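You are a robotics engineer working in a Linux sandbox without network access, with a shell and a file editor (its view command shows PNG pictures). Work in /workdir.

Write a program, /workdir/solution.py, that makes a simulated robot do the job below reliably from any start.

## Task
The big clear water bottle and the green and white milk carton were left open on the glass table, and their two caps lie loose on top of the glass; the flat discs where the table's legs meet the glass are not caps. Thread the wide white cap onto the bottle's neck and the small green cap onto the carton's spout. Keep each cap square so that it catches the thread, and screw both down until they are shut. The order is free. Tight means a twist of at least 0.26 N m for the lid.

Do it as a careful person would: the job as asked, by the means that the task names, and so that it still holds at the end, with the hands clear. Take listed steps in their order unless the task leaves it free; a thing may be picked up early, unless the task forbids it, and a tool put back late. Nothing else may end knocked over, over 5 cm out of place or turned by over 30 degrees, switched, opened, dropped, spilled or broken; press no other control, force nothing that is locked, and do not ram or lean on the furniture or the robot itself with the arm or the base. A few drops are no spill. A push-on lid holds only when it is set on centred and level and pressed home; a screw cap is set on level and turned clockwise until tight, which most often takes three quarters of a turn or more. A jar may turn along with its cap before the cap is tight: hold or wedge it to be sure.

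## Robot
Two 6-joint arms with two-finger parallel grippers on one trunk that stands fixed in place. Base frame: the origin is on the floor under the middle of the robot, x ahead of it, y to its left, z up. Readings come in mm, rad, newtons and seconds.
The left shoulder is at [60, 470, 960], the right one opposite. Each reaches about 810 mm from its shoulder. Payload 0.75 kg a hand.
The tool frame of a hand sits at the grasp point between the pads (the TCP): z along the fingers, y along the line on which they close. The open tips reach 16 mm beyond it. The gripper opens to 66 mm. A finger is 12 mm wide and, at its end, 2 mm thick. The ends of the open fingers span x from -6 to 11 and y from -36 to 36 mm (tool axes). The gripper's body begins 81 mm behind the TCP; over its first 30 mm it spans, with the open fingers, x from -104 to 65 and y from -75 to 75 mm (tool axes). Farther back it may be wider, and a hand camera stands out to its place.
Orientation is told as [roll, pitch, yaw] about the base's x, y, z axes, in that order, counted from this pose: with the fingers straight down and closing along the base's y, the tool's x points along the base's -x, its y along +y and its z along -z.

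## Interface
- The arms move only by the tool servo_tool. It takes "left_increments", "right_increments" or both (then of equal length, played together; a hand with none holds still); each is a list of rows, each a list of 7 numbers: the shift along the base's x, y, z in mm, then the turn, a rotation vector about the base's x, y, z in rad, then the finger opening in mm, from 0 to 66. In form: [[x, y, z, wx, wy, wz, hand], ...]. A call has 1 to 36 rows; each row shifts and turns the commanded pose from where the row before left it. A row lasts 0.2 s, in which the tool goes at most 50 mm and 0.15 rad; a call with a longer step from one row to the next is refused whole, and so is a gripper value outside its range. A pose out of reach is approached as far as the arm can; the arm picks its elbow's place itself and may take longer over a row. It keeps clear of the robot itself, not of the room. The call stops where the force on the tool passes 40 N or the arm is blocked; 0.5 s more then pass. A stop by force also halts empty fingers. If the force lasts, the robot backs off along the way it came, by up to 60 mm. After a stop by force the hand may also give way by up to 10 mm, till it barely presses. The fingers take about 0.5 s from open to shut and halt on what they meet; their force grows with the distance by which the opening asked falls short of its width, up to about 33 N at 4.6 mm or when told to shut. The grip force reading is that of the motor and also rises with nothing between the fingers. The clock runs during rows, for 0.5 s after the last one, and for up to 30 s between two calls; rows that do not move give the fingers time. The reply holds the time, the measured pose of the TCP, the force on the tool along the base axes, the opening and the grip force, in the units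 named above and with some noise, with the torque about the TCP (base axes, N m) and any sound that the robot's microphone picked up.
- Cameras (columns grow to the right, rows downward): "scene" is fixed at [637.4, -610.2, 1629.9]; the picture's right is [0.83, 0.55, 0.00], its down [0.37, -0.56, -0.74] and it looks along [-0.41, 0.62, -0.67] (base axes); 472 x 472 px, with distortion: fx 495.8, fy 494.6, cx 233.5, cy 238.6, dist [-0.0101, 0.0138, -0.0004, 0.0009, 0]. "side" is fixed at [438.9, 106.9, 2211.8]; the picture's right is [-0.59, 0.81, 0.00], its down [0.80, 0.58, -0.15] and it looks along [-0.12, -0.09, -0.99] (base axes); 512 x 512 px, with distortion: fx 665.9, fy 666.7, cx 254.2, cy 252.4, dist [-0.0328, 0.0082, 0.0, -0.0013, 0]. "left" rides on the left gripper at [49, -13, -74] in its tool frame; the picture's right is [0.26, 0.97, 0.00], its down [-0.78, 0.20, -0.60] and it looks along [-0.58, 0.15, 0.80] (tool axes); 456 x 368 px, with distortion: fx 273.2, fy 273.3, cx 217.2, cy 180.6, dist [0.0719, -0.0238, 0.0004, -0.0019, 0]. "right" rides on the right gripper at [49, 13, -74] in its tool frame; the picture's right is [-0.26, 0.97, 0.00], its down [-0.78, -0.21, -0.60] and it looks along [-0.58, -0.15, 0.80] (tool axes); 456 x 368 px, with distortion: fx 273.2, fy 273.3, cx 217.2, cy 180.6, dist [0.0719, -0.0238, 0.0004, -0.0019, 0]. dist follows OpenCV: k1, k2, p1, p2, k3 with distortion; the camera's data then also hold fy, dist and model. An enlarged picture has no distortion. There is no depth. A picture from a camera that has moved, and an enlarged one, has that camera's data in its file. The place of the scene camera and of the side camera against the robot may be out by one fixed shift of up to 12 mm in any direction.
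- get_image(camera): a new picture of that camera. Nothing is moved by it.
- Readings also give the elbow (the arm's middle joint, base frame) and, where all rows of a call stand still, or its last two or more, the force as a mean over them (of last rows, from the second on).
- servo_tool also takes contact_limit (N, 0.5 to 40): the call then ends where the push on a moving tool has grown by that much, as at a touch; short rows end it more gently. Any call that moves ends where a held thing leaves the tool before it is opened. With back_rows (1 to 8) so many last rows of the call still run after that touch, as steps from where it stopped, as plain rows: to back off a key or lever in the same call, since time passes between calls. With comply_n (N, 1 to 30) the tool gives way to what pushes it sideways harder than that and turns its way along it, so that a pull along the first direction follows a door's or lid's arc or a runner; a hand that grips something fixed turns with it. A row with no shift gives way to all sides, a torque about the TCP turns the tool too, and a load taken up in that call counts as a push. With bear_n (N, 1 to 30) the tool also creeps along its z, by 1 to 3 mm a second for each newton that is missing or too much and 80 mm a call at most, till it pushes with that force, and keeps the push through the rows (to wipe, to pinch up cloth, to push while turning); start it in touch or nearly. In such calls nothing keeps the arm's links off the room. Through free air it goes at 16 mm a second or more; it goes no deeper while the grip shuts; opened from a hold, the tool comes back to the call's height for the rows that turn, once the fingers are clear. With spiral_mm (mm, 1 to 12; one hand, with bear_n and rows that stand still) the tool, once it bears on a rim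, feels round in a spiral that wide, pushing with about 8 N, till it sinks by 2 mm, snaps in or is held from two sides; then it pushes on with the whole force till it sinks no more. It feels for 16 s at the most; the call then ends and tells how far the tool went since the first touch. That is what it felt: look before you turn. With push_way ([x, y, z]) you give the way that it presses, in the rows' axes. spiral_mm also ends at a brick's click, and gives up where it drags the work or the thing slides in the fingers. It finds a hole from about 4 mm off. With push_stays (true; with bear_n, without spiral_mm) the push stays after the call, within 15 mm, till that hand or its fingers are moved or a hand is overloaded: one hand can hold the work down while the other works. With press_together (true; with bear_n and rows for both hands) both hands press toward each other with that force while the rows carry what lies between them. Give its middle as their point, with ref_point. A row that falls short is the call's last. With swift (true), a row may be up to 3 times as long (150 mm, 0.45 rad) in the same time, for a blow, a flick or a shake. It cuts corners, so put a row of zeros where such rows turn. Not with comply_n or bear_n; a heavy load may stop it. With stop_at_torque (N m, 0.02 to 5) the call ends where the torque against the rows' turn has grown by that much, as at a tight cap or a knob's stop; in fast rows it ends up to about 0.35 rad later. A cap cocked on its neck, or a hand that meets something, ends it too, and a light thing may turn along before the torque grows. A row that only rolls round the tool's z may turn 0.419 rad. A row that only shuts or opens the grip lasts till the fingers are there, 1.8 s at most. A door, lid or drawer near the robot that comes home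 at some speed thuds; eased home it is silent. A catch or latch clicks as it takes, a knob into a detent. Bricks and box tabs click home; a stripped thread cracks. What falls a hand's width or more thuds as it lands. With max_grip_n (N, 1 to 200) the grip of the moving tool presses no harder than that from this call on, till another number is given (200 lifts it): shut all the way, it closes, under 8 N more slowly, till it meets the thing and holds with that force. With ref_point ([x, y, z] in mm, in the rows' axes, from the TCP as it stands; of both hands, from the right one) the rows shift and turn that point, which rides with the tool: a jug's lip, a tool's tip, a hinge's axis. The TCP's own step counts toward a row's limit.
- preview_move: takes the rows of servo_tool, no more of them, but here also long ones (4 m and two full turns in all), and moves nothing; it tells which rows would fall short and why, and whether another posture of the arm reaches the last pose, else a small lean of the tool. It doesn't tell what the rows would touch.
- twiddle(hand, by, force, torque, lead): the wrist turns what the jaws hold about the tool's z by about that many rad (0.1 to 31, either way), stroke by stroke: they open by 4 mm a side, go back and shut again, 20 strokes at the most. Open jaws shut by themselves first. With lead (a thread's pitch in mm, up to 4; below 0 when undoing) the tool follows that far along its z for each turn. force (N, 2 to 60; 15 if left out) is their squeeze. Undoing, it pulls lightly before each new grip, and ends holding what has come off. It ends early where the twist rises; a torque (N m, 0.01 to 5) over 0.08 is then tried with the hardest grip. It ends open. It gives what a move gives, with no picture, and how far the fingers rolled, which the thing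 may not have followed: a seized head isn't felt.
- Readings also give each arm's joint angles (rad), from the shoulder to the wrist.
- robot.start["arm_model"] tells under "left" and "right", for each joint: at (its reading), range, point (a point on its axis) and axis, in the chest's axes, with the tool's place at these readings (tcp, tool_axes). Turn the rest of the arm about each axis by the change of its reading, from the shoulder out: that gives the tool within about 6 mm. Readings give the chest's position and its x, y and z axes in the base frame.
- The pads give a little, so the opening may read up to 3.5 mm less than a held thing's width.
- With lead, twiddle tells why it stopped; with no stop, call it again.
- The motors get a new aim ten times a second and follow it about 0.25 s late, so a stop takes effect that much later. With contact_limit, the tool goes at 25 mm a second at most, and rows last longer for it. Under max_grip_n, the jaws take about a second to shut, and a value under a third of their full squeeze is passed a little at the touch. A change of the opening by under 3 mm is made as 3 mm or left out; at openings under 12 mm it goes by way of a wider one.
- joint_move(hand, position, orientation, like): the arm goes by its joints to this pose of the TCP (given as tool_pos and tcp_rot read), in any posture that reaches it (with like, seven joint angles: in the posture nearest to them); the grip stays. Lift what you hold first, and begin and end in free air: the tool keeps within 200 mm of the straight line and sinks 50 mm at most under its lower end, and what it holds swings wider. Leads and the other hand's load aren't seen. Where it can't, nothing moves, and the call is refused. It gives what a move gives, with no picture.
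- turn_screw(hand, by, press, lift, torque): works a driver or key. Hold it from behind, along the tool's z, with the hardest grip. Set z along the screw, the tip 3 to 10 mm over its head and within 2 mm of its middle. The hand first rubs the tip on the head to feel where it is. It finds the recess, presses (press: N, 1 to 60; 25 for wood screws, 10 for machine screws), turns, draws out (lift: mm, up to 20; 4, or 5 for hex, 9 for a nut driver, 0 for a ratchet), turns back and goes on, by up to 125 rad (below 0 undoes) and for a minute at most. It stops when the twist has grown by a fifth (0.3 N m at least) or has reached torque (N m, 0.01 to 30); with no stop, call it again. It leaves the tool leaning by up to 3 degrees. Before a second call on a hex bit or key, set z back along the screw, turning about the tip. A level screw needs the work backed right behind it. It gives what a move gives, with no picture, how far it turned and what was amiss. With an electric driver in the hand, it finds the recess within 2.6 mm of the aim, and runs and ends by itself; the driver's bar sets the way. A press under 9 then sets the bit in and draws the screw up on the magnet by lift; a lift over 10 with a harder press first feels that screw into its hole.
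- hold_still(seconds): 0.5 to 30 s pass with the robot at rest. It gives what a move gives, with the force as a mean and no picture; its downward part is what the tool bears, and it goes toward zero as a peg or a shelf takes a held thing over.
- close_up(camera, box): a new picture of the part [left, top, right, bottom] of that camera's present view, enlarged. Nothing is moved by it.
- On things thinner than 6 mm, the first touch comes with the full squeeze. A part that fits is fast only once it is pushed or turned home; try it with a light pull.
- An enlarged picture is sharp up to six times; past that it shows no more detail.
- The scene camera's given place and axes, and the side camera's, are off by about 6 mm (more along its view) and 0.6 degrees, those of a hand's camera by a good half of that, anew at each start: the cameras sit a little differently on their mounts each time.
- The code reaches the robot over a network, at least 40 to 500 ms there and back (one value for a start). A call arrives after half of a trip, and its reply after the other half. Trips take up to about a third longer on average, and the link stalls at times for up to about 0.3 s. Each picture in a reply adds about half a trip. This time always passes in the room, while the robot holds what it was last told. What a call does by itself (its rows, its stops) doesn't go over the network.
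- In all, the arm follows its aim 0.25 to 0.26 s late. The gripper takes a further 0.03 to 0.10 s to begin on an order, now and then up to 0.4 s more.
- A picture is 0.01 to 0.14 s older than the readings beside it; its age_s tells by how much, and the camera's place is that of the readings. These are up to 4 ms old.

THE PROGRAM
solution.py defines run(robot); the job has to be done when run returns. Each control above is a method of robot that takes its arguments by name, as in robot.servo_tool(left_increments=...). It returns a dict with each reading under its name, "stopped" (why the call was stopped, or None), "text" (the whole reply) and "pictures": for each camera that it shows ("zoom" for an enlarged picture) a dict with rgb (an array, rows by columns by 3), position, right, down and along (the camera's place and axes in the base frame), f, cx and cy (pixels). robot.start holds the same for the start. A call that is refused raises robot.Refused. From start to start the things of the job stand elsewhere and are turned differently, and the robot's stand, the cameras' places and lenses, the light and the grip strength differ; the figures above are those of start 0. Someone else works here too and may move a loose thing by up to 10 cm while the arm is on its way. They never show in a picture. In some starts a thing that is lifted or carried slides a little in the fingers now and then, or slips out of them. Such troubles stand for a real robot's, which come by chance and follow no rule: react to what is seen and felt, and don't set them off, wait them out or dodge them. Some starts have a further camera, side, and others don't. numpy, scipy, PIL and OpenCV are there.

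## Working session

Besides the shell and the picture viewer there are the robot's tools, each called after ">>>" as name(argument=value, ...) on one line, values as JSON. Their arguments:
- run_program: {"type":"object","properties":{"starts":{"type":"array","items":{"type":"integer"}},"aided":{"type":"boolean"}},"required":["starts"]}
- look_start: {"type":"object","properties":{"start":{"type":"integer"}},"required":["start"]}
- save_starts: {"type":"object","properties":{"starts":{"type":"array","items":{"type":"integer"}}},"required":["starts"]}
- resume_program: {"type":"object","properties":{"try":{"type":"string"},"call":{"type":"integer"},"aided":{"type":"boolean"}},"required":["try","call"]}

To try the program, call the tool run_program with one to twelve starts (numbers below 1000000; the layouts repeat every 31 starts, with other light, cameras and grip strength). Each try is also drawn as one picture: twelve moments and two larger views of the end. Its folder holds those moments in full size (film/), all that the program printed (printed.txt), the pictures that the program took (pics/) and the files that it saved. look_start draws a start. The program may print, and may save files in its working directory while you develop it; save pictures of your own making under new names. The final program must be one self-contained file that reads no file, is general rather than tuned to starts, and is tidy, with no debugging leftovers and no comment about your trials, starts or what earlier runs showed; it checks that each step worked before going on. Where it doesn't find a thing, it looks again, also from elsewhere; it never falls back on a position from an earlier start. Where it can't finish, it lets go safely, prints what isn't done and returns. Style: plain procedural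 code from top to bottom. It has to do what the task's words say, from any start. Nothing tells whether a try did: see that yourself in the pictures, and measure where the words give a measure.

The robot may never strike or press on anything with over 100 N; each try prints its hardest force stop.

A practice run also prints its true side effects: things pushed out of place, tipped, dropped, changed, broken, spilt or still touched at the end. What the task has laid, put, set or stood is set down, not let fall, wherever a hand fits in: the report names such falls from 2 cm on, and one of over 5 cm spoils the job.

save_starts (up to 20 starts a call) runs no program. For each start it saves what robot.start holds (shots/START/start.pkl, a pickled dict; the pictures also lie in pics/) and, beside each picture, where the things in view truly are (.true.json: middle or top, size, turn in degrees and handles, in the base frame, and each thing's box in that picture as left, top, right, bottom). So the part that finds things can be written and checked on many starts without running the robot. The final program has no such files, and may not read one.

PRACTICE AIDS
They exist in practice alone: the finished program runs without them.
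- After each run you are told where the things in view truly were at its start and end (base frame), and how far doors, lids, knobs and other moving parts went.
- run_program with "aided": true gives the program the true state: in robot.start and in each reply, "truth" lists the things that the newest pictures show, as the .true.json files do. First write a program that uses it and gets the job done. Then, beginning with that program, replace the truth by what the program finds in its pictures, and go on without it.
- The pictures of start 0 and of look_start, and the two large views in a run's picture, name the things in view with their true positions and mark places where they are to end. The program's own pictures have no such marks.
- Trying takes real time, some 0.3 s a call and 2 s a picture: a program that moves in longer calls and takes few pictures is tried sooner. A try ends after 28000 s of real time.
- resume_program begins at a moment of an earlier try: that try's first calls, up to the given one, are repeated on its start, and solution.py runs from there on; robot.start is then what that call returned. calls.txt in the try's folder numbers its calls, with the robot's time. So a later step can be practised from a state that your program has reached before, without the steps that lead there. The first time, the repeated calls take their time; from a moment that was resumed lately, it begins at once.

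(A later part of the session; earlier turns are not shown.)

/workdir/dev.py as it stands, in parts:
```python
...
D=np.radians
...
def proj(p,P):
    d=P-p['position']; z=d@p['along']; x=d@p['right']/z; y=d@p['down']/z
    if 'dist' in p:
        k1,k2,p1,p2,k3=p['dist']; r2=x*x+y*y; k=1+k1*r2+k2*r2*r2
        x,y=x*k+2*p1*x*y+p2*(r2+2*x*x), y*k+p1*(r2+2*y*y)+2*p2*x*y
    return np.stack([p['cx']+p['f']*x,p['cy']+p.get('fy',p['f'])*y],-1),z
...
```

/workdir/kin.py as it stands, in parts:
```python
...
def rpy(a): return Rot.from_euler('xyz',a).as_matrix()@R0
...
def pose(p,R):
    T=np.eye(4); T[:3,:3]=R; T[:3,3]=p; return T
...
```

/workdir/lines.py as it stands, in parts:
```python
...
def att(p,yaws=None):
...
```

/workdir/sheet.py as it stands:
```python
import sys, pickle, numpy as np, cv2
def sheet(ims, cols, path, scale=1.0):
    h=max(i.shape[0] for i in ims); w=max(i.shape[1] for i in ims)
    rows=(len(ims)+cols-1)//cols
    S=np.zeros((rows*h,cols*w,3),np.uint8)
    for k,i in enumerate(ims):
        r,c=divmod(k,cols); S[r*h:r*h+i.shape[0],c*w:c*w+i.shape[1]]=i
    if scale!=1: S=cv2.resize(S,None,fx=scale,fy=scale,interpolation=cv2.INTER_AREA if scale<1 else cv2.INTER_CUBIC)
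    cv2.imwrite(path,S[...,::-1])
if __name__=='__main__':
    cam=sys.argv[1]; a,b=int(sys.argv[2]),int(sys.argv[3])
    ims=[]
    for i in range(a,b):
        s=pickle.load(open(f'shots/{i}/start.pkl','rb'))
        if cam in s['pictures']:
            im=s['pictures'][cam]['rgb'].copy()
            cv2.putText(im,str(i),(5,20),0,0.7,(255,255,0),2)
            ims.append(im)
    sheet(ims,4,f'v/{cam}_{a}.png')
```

```bash
cd /workdir; cat > attfit.py <<'E'
from lines import *
from scipy.optimize import least_squares
out={}
for s in (1,3,15):
    log=pickle.load(open(f'runs/008_start{s}/log.pkl','rb')); st=log[0][2]
    arm={h:Arm(st,h) for h in('left','right')}
    data=[]
    for k,m,r in log:
        if k=='pic' and m['cam'] in r['pictures']:
            h=m['cam']; p=r['pictures'][h]; S=m['state']
            t,y,sd,n,im=att(p,D(np.arange(-7,7.1,0.5)))
            y=(y+45)%90-45
            q=np.array(S[h+'_joint angles'])[J]
            data.append((h,m['tag'],q,np.r_[t,-y],sd,n))
    out[s]=(arm,data)
pickle.dump(out,open('att.pkl','wb'))
E
time python3 attfit.py; cat > attfit2.py <<'E'
from lines import *
out=pickle.load(open('att.pkl','rb'))
for s,(arm,data) in out.items():
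  for h in ('right','left'):
    d=[x for x in data if x[0]==h]
    A=[];b=[];W=[]
    for _,tag,q,e,sd,n in d:
        T,ax,pt=arm[h].fk(q,True)
        A.append(np.c_[ax[[0,1,3,4,5]].T,T[:3,:2]]); b.append(e); W.append(1/np.hypot(sd,0.15))
    A=np.array(A);b=np.array(b);W=np.array(W); w=np.ones(len(d))
    for it in range(10):
        AA=(A*(W*w[:,None])[:,:,None]).reshape(-1,7); bb=(b*W*w[:,None]).ravel()
        x=np.linalg.solve(AA.T@AA+np.diag(1/np.array([3,3,3,3,3,.4,.4])**2),AA.T@bb)
        res=b-A@x; w=1/(1+((res*W)**2).sum(1)/25)
    print(s,h,'x',x)
    for dd,r in zip(d,res): print('   ',f'{dd[1]:7s}',dd[2],'err',dd[3],'sd',dd[4],int(dd[5]),'res',r)
E
python3 attfit2.py
```

```text
1 right x [-0.7  -0.76  3.17 -0.53 -2.43 -0.22 -0.07]
    survey  [ 0.84  0.06  1.28  0.02  1.84 -0.  ] err [ 7.24 -0.06  1.88] sd [0.18 0.23 0.2 ] 1580 res [ 3.93 -1.64 -0.56]
    survey  [ 0.84  0.34  0.88  0.02  2.18 -0.  ] err [5.3  1.34 2.75] sd [0.26 0.18 0.14] 1757 res [ 1.71 -0.56  0.07]
    ring    [ 0.84  0.2   1.31  0.02  1.41 -0.01] err [2.67 1.33 1.47] sd [0.23 0.15 0.28] 1505 res [-0.26  0.16 -0.46]
    ring    [ 0.84 -0.    1.74  0.04  0.65 -0.04] err [2.21 0.25 0.76] sd [0.14 0.13 0.11] 1951 res [ 0.07 -0.01  0.09]
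    ring    [ 0.53  0.2   1.45  0.73  1.16 -1.22] err [ 4.67 -1.15  0.64] sd [0.7  0.1  0.31] 1104 res [ 1.28 -0.16  0.07]
    ring    [ 1.16  0.18  1.49 -0.72  1.1   1.21] err [0.71 2.74 1.08] sd [0.07 0.27 0.2 ] 2722 res [-0.09  0.62 -0.16]
    ring    [ 0.84 -0.01  1.87  0.05  0.53 -0.05] err [ 2.22 -0.07  0.33] sd [0.14 0.12 0.14] 2091 res [ 0.14 -0.25  0.03]
    band    [ 0.84  0.15  1.42  0.05  0.79 -0.04] err [2.02 0.4  1.25] sd [0.14 0.14 0.17] 2229 res [-0.13  0.18  0.1 ]
    band    [ 0.83  0.19  1.43  0.04  0.78 -0.04] err [2.21 0.37 1.15] sd [0.14 0.15 0.14] 1932 res [0.03 0.09 0.1 ]
    band    [ 0.84  0.15  1.42  0.04  0.78 -0.04] err [1.95 0.14 0.95] sd [0.16 0.12 0.16] 1981 res [-0.19 -0.09 -0.18]
    wc      [ 0.79 -0.02  1.98  0.06  1.13 -0.46] err [ 3.91  0.52 -0.46] sd [0.18 0.17 0.21] 1458 res [ 0.79 -0.65 -1.  ]
    wc      [ 0.5  -0.04  2.62  1.7   0.51 -2.29] err [ 1.07 -1.58 -1.72] sd [0.2  0.08 0.19] 2067 res [ 0.07 -0.05  0.07]
    wc      [ 0.55  0.21  2.6   2.12  0.56 -2.71] err [ 0.69 -1.27 -1.68] sd [0.23 0.09 0.23] 2623 res [0.34 0.33 0.28]
    band    [ 0.63  0.09  2.5   1.87  0.45 -2.35] err [ 0.84 -1.28 -1.88] sd [0.18 0.1  0.31] 2088 res [-0.08  0.02 -0.07]
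    band    [ 0.63  0.13  2.5   1.86  0.45 -2.35] err [ 0.94 -1.35 -1.46] sd [0.21 0.1  0.26] 2156 res [ 0.05 -0.03  0.33]
    band    [ 0.63  0.1   2.49  1.88  0.45 -2.35] err [ 0.85 -1.29 -2.18] sd [0.18 0.1  0.3 ] 1873 res [-0.08  0.01 -0.37]
1 left x [-0.78 -0.87  1.62  1.97  3.49 -0.79 -0.17]
    survey  [0.85 0.18 1.04 0.07 2.17 0.19] err [1.1  0.2  3.49] sd [0.23 0.19 0.09] 2698 res [ 0.06 -0.48  0.21]
    spout   [0.67 0.77 0.47 0.02 1.91 0.01] err [0.06 1.71 3.81] sd [0.16 0.18 0.09] 2357 res [0.01 0.51 0.1 ]
    spout   [ 0.67  0.78  0.51 -0.    1.88  1.04] err [2.   3.8  4.96] sd [0.11 0.15 0.11] 2384 res [1.69 1.88 1.16]
    spout   [ 0.68  0.79  0.45 -0.02  1.92  2.09] err [-0.45  3.06  4.12] sd [0.24 0.15 0.17] 1875 res [-0.21  0.55  0.34]
    spout   [ 0.68  0.82  0.38 -0.02  1.97  2.61] err [-0.86  2.47  3.82] sd [0.16 0.11 0.13] 2358 res [-0.25 -0.04  0.09]
    spout   [ 0.68  0.79  0.49 -0.    1.89  1.05] err [0.27 1.81 3.84] sd [0.2  0.27 0.15] 2077 res [-0.07 -0.09  0.05]
    spout   [ 0.67  0.84  0.35  0.02  1.98 -1.04] err [-0.83  1.63  3.66] sd [0.26 0.21 0.13] 1970 res [-0.17  0.61  0.04]
    spout   [ 0.67  0.88  0.28  0.    2.02 -2.09] err [-1.3   1.4   3.96] sd [0.14 0.2  0.15] 2281 res [-0.13 -0.16  0.32]
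    spout   [ 0.68  0.89  0.32 -0.01  2.   -2.62] err [-0.88  7.18  4.4 ] sd [0.11 0.25 0.21] 1853 res [0.23 5.25 0.66]
    spout   [ 0.67  0.86  0.36  0.02  1.97 -1.05] err [-0.81  1.11  3.75] sd [0.2  0.22 0.12] 1995 res [-0.21  0.15  0.07]
    band    [ 0.67  0.76  0.55  0.02  1.91 -0.64] err [0.21 1.08 3.75] sd [0.24 0.21 0.12] 2118 res [ 0.47  0.16 -0.01]
    band    [ 0.67  0.79  0.56  0.01  1.9  -0.64] err [0.32 1.18 3.87] sd [0.31 0.23 0.1 ] 2158 res [0.53 0.35 0.06]
    band    [ 0.67  0.73  0.58  0.02  1.9  -0.64] err [-0.1   0.97  3.76] sd [0.27 0.25 0.12] 2080 res [ 0.19  0.04 -0.02]
    gc      [ 1.06  0.48  1.38  0.02  1.3  -1.15] err [-2.85 -2.24  5.23] sd [0.12 0.1  0.09] 2375 res [-2.51 -3.58  0.53]
    gc      [ 1.06  0.67  1.52  0.02  0.97 -1.16] err [-0.53  1.58  4.75] sd [0.18 0.21 0.13] 2326 res [-0.29  0.44 -0.43]
    band    [ 1.07  0.61  1.51  0.02  1.04 -1.16] err [-0.6   1.06  4.79] sd [0.19 0.21 0.12] 2473 res [-0.35 -0.15 -0.3 ]
    band    [ 1.06  0.65  1.52  0.02  1.03 -1.16] err [-0.61  1.21  4.81] sd [0.17 0.19 0.12] 2469 res [-0.44  0.19 -0.34]
    band    [ 1.07  0.62  1.5   0.02  1.05 -1.16] err [-0.57  1.2   4.76] sd [0.17 0.23 0.12] 2509 res [-0.33 -0.01 -0.32]
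3 right x [-0.24 -0.61  1.13 -0.75  1.02 -0.24  0.06]
    survey  [ 0.9   0.2   1.1   0.02  1.87 -0.01] err [ 1.91  0.48 -1.06] sd [0.28 0.21 0.11] 1822 res [ 0.09  0.27 -0.08]
    survey  [0.9  0.44 0.72 0.02 2.18 0.  ] err [ 1.05  0.06 -0.88] sd [0.25 0.22 0.09] 1811 res [-0.62  0.02 -0.03]
    ring    [ 0.9   0.26  1.23  0.02  1.36 -0.01] err [ 0.55  3.32 -2.04] sd [0.22 0.18 0.16] 1987 res [-1.48  2.84 -0.96]
    ring    [ 0.89  0.07  1.7   0.05  0.56 -0.05] err [ 2.19  0.83 -0.94] sd [0.14 0.12 0.12] 2308 res [-0.06  0.07  0.07]
    ring    [ 0.59  0.28  1.38  0.8   1.12 -1.24] err [ 2.01  0.45 -1.55] sd [0.55 0.13 0.29] 1815 res [ 0.6  -0.12 -0.17]
    ring    [ 1.22  0.26  1.41 -0.79  1.09  1.24] err [ 2.37  1.26 -0.43] sd [0.06 0.23 0.2 ] 3851 res [ 0.    0.3  -0.11]
    ring    [ 0.9   0.06  1.82  0.05  0.44 -0.05] err [ 2.09  0.67 -1.05] sd [0.14 0.12 0.14] 2203 res [-0.14 -0.08  0.08]
    band    [ 0.9   0.23  1.35  0.04  0.71 -0.03] err [ 2.29  0.64 -0.54] sd [0.14 0.1  0.16] 2188 res [ 0.02 -0.18  0.23]
    band    [ 0.89  0.27  1.37  0.03  0.7  -0.04] err [ 2.42  0.71 -0.91] sd [0.14 0.12 0.18] 2141 res [ 0.15 -0.06 -0.03]
    band    [ 0.9   0.23  1.35  0.04  0.71 -0.03] err [ 2.41  0.68 -0.73] sd [0.15 0.1  0.17] 2041 res [ 0.13 -0.14  0.03]
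    wc      [ 0.88  0.03  1.93  0.08  1.07 -0.38] err [ 1.71  0.3  -1.62] sd [0.27 0.13 0.15] 1538 res [-0.04  0.    0.08]
    wc      [ 0.67  0.03  2.59  2.07  0.48 -2.51] err [-0.09  0.79 -2.02] sd [0.19 0.1  0.17] 2489 res [-0.48  0.1   0.02]
    wc      [ 0.7   0.28  2.55  2.38  0.59 -2.83] err [ 0.74  0.92 -2.21] sd [0.2  0.11 0.18] 2882 res [ 0.58  0.17 -0.24]
    band    [ 0.77  0.17  2.44  2.21  0.45 -2.57] err [ 0.38  0.71 -1.99] sd [0.2  0.11 0.2 ] 2159 res [-0.01 -0.11  0.01]
    band    [ 0.76  0.2   2.46  2.2   0.44 -2.56] err [ 0.57  0.92 -2.11] sd [0.2  0.1  0.16] 2331 res [ 0.23  0.17 -0.06]
    band    [ 0.77  0.17  2.44  2.19  0.45 -2.55] err [ 0.43  0.84 -2.02] sd [0.21 0.12 0.2 ] 2034 res [ 0.03  0.03 -0.01]
3 left x [ 2.05 -0.25  3.1   0.36  3.13 -0.14  0.02]
    survey  [0.85 0.18 1.05 0.07 2.16 0.2 ] err [-1.24  1.06 -0.21] sd [0.17 0.24 0.14] 1529 res [-0.18 -0.66 -0.09]
    spout   [ 0.67  0.64  0.71  0.02  1.8  -0.  ] err [-6.45  2.36  0.34] sd [0.12 0.18 0.1 ] 1589 res [-4.33  0.45 -0.07]
    spout   [0.67 0.64 0.74 0.   1.77 1.04] err [-7.77 -2.68 -2.67] sd [0.12 0.13 0.12] 1659 res [-5.61 -4.71 -3.15]
    spout   [ 0.68  0.64  0.72 -0.02  1.79  2.09] err [-0.72  2.57  0.56] sd [0.2  0.13 0.18] 1471 res [1.58 0.51 0.11]
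    spout   [ 0.68  0.64  0.71 -0.02  1.8   2.62] err [-2.24  1.61  0.2 ] sd [0.27 0.25 0.19] 1313 res [ 0.13 -0.42 -0.21]
    spout   [ 0.67  0.64  0.75 -0.    1.77  1.05] err [-6.05 -3.59 -3.18] sd [0.19 0.19 0.11] 1698 res [-3.9  -5.61 -3.7 ]
    spout   [ 0.67  0.67  0.66  0.01  1.84 -1.05] err [-2.41  1.44  0.37] sd [0.39 0.26 0.21] 1238 res [-0.22 -0.35  0.04]
    spout   [ 0.67  0.68  0.65 -0.    1.85 -2.09] err [-3.27  7.74  1.34] sd [0.14 0.3  0.28] 1175 res [-0.94  5.93  1.01]
    spout   [ 0.68  0.68  0.65 -0.01  1.85 -2.62] err [-2.53  1.89  0.45] sd [0.14 0.23 0.19] 1756 res [-0.18  0.03  0.11]
    spout   [ 0.67  0.68  0.67  0.02  1.84 -1.05] err [-5.05  2.54 -0.27] sd [0.26 0.14 0.25] 1370 res [-2.89  0.76 -0.65]
    band    [ 0.67  0.72  0.46  0.02  1.97 -0.  ] err [-5.38  2.32 -0.3 ] sd [0.2  0.21 0.1 ] 1613 res [-3.4   0.5  -0.19]
    band    [ 0.66  0.76  0.47  0.02  1.96 -0.01] err [-1.18  2.61  0.12] sd [0.16 0.18 0.12] 1825 res [0.77 0.85 0.1 ]
    band    [ 0.67  0.72  0.47  0.03  1.97 -0.  ] err [-3.98  2.16 -0.28] sd [0.36 0.18 0.09] 1519 res [-1.99  0.32 -0.18]
    gc      [ 1.    0.31  1.56  0.02  1.27 -0.56] err [-0.6   2.47  2.  ] sd [0.34 0.19 0.16] 1980 res [0.8  0.04 0.  ]
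    gc      [ 1.    0.51  1.73  0.02  0.9  -0.58] err [-0.47  2.36  3.03] sd [0.42 0.23 0.12] 1527 res [0.65 0.37 0.03]
    band    [ 1.01  0.46  1.71  0.02  0.99 -0.57] err [-7.58  0.13  4.41] sd [0.22 0.14 0.31] 1588 res [-6.41 -1.97  1.6 ]
    band    [ 1.    0.49  1.72  0.02  0.97 -0.58] err [-0.8   1.75  3.  ] sd [0.47 0.27 0.14] 1511 res [ 0.28 -0.16  0.07]
    band    [ 1.01  0.46  1.71  0.03  0.98 -0.58] err [-4.95  2.57  2.87] sd [0.35 0.29 0.13] 1522 res [-3.78  0.46  0.07]
15 right x [ 0.03  0.02 -0.17  2.59  2.57 -0.27 -0.07]
    survey  [ 0.9   0.2   1.1   0.02  1.88 -0.  ] err [-2.09  1.87 -2.46] sd [0.29 0.17 0.09] 2118 res [-0.08  0.23  0.09]
    survey  [0.89 0.44 0.71 0.02 2.17 0.  ] err [-3.5   1.75 -2.62] sd [0.18 0.15 0.1 ] 1977 res [-1.25  0.38 -0.06]
    ring    [ 0.89  0.25  1.24  0.02  1.35 -0.01] err [-2.63  4.57 -1.43] sd [0.33 0.19 0.22] 1350 res [-1.13  2.29  0.88]
    ring    [ 0.89  0.06  1.71  0.05  0.55 -0.05] err [-0.65  2.96 -1.49] sd [0.17 0.1  0.12] 2147 res [ 0.18 -0.19 -0.13]
    ring    [ 0.58  0.28  1.38  0.81  1.13 -1.25] err [-0.8   3.64  0.67] sd [0.66 0.13 0.33] 1478 res [0.27 0.02 0.25]
    ring    [ 1.21  0.26  1.41 -0.8   1.08  1.24] err [ 0.25  1.28 -3.57] sd [0.06 0.26 0.22] 3279 res [ 0.01  0.56 -0.28]
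    ring    [ 0.9   0.06  1.82  0.07  0.44 -0.07] err [-0.61  3.45 -1.33] sd [0.15 0.12 0.12] 1895 res [ 0.21  0.28 -0.03]
    band    [ 0.9   0.23  1.36  0.04  0.7  -0.04] err [-1.06  3.12 -1.36] sd [0.16 0.11 0.14] 2178 res [-0.23 -0.04 -0.02]
    band    [ 0.89  0.27  1.36  0.04  0.7  -0.04] err [-0.78  2.91 -1.63] sd [0.14 0.09 0.12] 2236 res [ 0.08 -0.19 -0.18]
    band    [ 0.9   0.23  1.35  0.04  0.7  -0.04] err [-0.86  2.96 -1.31] sd [0.14 0.1  0.17] 2241 res [-0.03 -0.21  0.02]
    wc      [ 0.88  0.02  1.94  0.08  1.05 -0.38] err [-1.02  2.15 -2.15] sd [0.29 0.16 0.21] 1473 res [ 0.79 -0.08  0.06]
    wc      [ 0.65  0.03  2.59  2.05  0.5  -2.51] err [ 2.83  2.03 -0.04] sd [0.22 0.1  0.2 ] 1960 res [-0.15 -0.18  0.09]
    wc      [ 0.69  0.28  2.55  2.37  0.6  -2.83] err [ 3.42  1.96 -0.69] sd [0.17 0.09 0.19] 2911 res [0.22 0.33 0.06]
    band    [ 0.76  0.17  2.44  2.2   0.45 -2.56] err [7.18 0.38 4.06] sd [0.28 0.14 0.16] 1920 res [ 4.15 -1.73  4.27]
    band    [ 0.76  0.19  2.46  2.19  0.44 -2.55] err [ 3.17  2.24 -0.38] sd [0.27 0.1  0.21] 2187 res [ 0.14  0.14 -0.01]
    band    [ 0.76  0.16  2.44  2.19  0.46 -2.56] err [2.7  2.12 0.16] sd [0.32 0.11 0.26] 1872 res [-0.32 -0.02  0.35]
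15 left x [-1.06 -0.74  3.9   1.54  2.46  0.06 -0.12]
    survey  [0.85 0.18 1.05 0.06 2.16 0.19] err [-1.32  2.88  2.16] sd [0.16 0.26 0.08] 2317 res [0.12 0.05 0.09]
    spout   [ 0.45  0.52  0.92  0.01  1.7  -0.01] err [-2.89  2.69  3.1 ] sd [0.22 0.23 0.12] 2069 res [0.32 0.35 0.09]
    spout   [ 0.45  0.53  0.92 -0.    1.7   1.04] err [2.28 2.11 3.07] sd [0.14 0.17 0.12] 1606 res [ 5.4  -0.17  0.04]
    spout   [ 0.45  0.53  0.91 -0.01  1.71  2.09] err [-1.14 -6.37  0.98] sd [0.19 0.16 0.17] 1650 res [ 1.86 -8.7  -2.05]
    spout   [ 0.46  0.54  0.89 -0.02  1.73  2.62] err [-2.76  2.05  2.87] sd [0.14 0.11 0.16] 1843 res [ 0.21 -0.34 -0.12]
    spout   [ 0.45  0.54  0.91 -0.    1.7   1.05] err [-2.89  2.44  3.1 ] sd [0.32 0.18 0.1 ] 1444 res [0.21 0.17 0.05]
    spout   [ 0.45  0.55  0.88  0.02  1.74 -1.05] err [-3.73  3.25  2.71] sd [0.2  0.16 0.11] 2557 res [-0.53  0.81 -0.23]
    spout   [ 0.45  0.56  0.86  0.    1.76 -2.09] err [-3.38  2.44  3.1 ] sd [0.16 0.23 0.15] 2199 res [-0.31 -0.05  0.18]
    spout   [ 0.45  0.56  0.86 -0.01  1.75 -2.62] err [-3.37  2.35  3.24] sd [0.11 0.19 0.12] 2601 res [-0.36 -0.13  0.3 ]
    spout   [ 0.45  0.56  0.88  0.01  1.74 -1.06] err [-2.97  2.22  3.16] sd [0.23 0.17 0.12] 2403 res [ 0.2  -0.23  0.18]
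    band    [0.45 0.56 0.74 0.02 1.84 0.01] err [-2.91  2.49  2.64] sd [0.17 0.25 0.13] 2244 res [0.21 0.18 0.18]
    band    [ 0.45  0.61  0.74  0.01  1.84 -0.  ] err [-2.89  2.72  2.7 ] sd [0.22 0.26 0.13] 1810 res [0.18 0.48 0.04]
    band    [0.45 0.56 0.73 0.02 1.84 0.01] err [-3.01  2.79  2.49] sd [0.16 0.23 0.12] 2418 res [0.1  0.49 0.05]
    gc      [ 1.    0.31  1.58  0.02  1.25 -0.56] err [-1.97  3.78  4.66] sd [0.19 0.13 0.08] 3190 res [-0.58  0.16 -0.08]
    gc      [ 1.01  0.52  1.73  0.02  0.9  -0.57] err [-1.52  3.25  5.64] sd [0.23 0.15 0.1 ] 2233 res [-0.48  0.18 -0.31]
    band    [ 1.01  0.46  1.71  0.02  0.98 -0.57] err [-1.55  3.61  5.44] sd [0.21 0.15 0.1 ] 2676 res [-0.43  0.38 -0.25]
    band    [ 1.    0.5   1.72  0.02  0.97 -0.57] err [-1.15  2.94  5.63] sd [0.21 0.15 0.09] 2776 res [-0.12 -0.1  -0.23]
    band    [ 1.01  0.46  1.71  0.02  0.98 -0.57] err [-2.06  3.33  5.54] sd [0.23 0.15 0.1 ] 3068 res [-0.94  0.09 -0.14]
real	0m7.849s
user	0m7.819s
sys	0m0.240s
```

```bash
cd /workdir; cat > zs.py <<'E'
from dev import *
from sheet import *
ims=[]
for run in sys.argv[2:]:
    log=pickle.load(open(run+'/log.pkl','rb'))
    for k,m,r in log:
        if k=='pic' and 'zoom' in r['pictures'] and m['tag'] in sys.argv[1].split(','): ims.append(r['pictures']['zoom']['rgb'])
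sheet(ims,5,'v/a.png',0.85)
E
python3 zs.py survey,ring,wc runs/008_start1 runs/008_start15 
```

```text
(no output)
```

View /workdir/v/a.png

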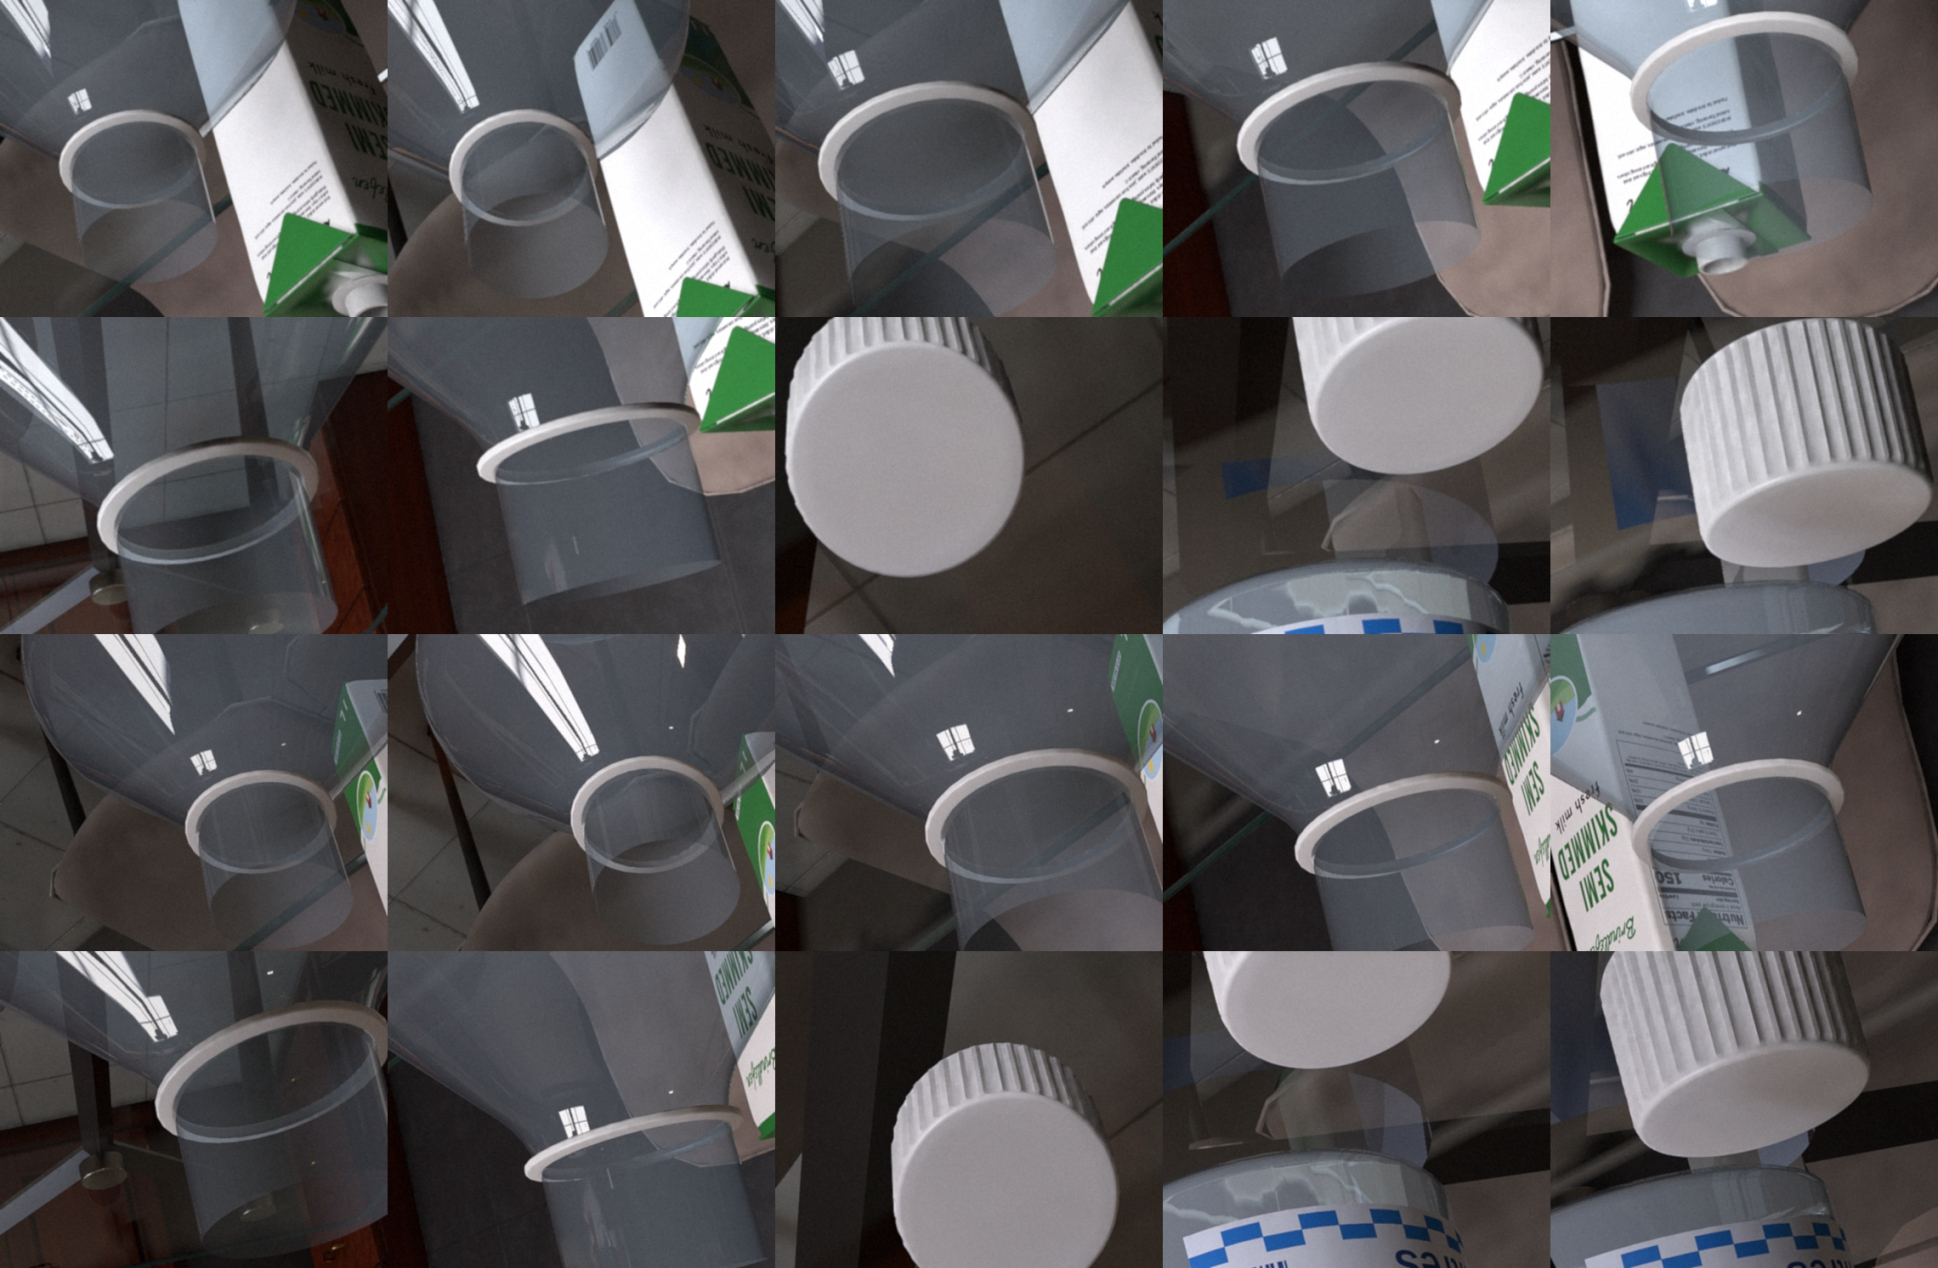

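```bash
cd /workdir; cat > fm.py <<'E'
from dev import *
from sheet import *
ims=[]
def fingers(p,T,w):
    out=[]
    for s in (1,-1):
        P=np.array([(x,s*(w/2+y),z) for x,y,z in FING])
        W=P@T[:3,:3].T+T[:3,3]
        q=dict(p); q.pop('dist',None)
        uv,z=proj(q,W); out.append(cv2.convexHull(uv.astype(np.float32)).reshape(-1,2))
    return out
FING=[(-7,0,17),(7,0,17),(-7,3,17),(7,3,17),(-22,0,-45),(22,0,-45),(-22,25,-45),(22,25,-45)]
for run,idx in (('runs/005_start3',None),('runs/008_start15',None)):
    log=pickle.load(open(run+'/log.pkl','rb')); n=0
    for k,m,r in log:
        if k=='pic' and m['cam'] in r['pictures'] and m['cam'] in('left','right'):
            n+=1
            if run.endswith('15') and n not in (4,12,19): continue
            if run.endswith('3') and n not in (1,4,6): continue
            h=m['cam']; S=m['state']; p=r['pictures'][h]; im=(255*(p['rgb']/255.)**0.6).astype(np.uint8)
            for poly in fingers(p,pose(S[h+'_tool_pos'],rpy(S[h+'_tcp_rot'])),S[h+'_width']):
                cv2.polylines(im,[poly.astype(np.int32)],True,(255,255,0),1)
            ims.append(im)
sheet(ims,3,'v/a.png',1.3)
E
python3 fm.py
```

```text
(no output)
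```

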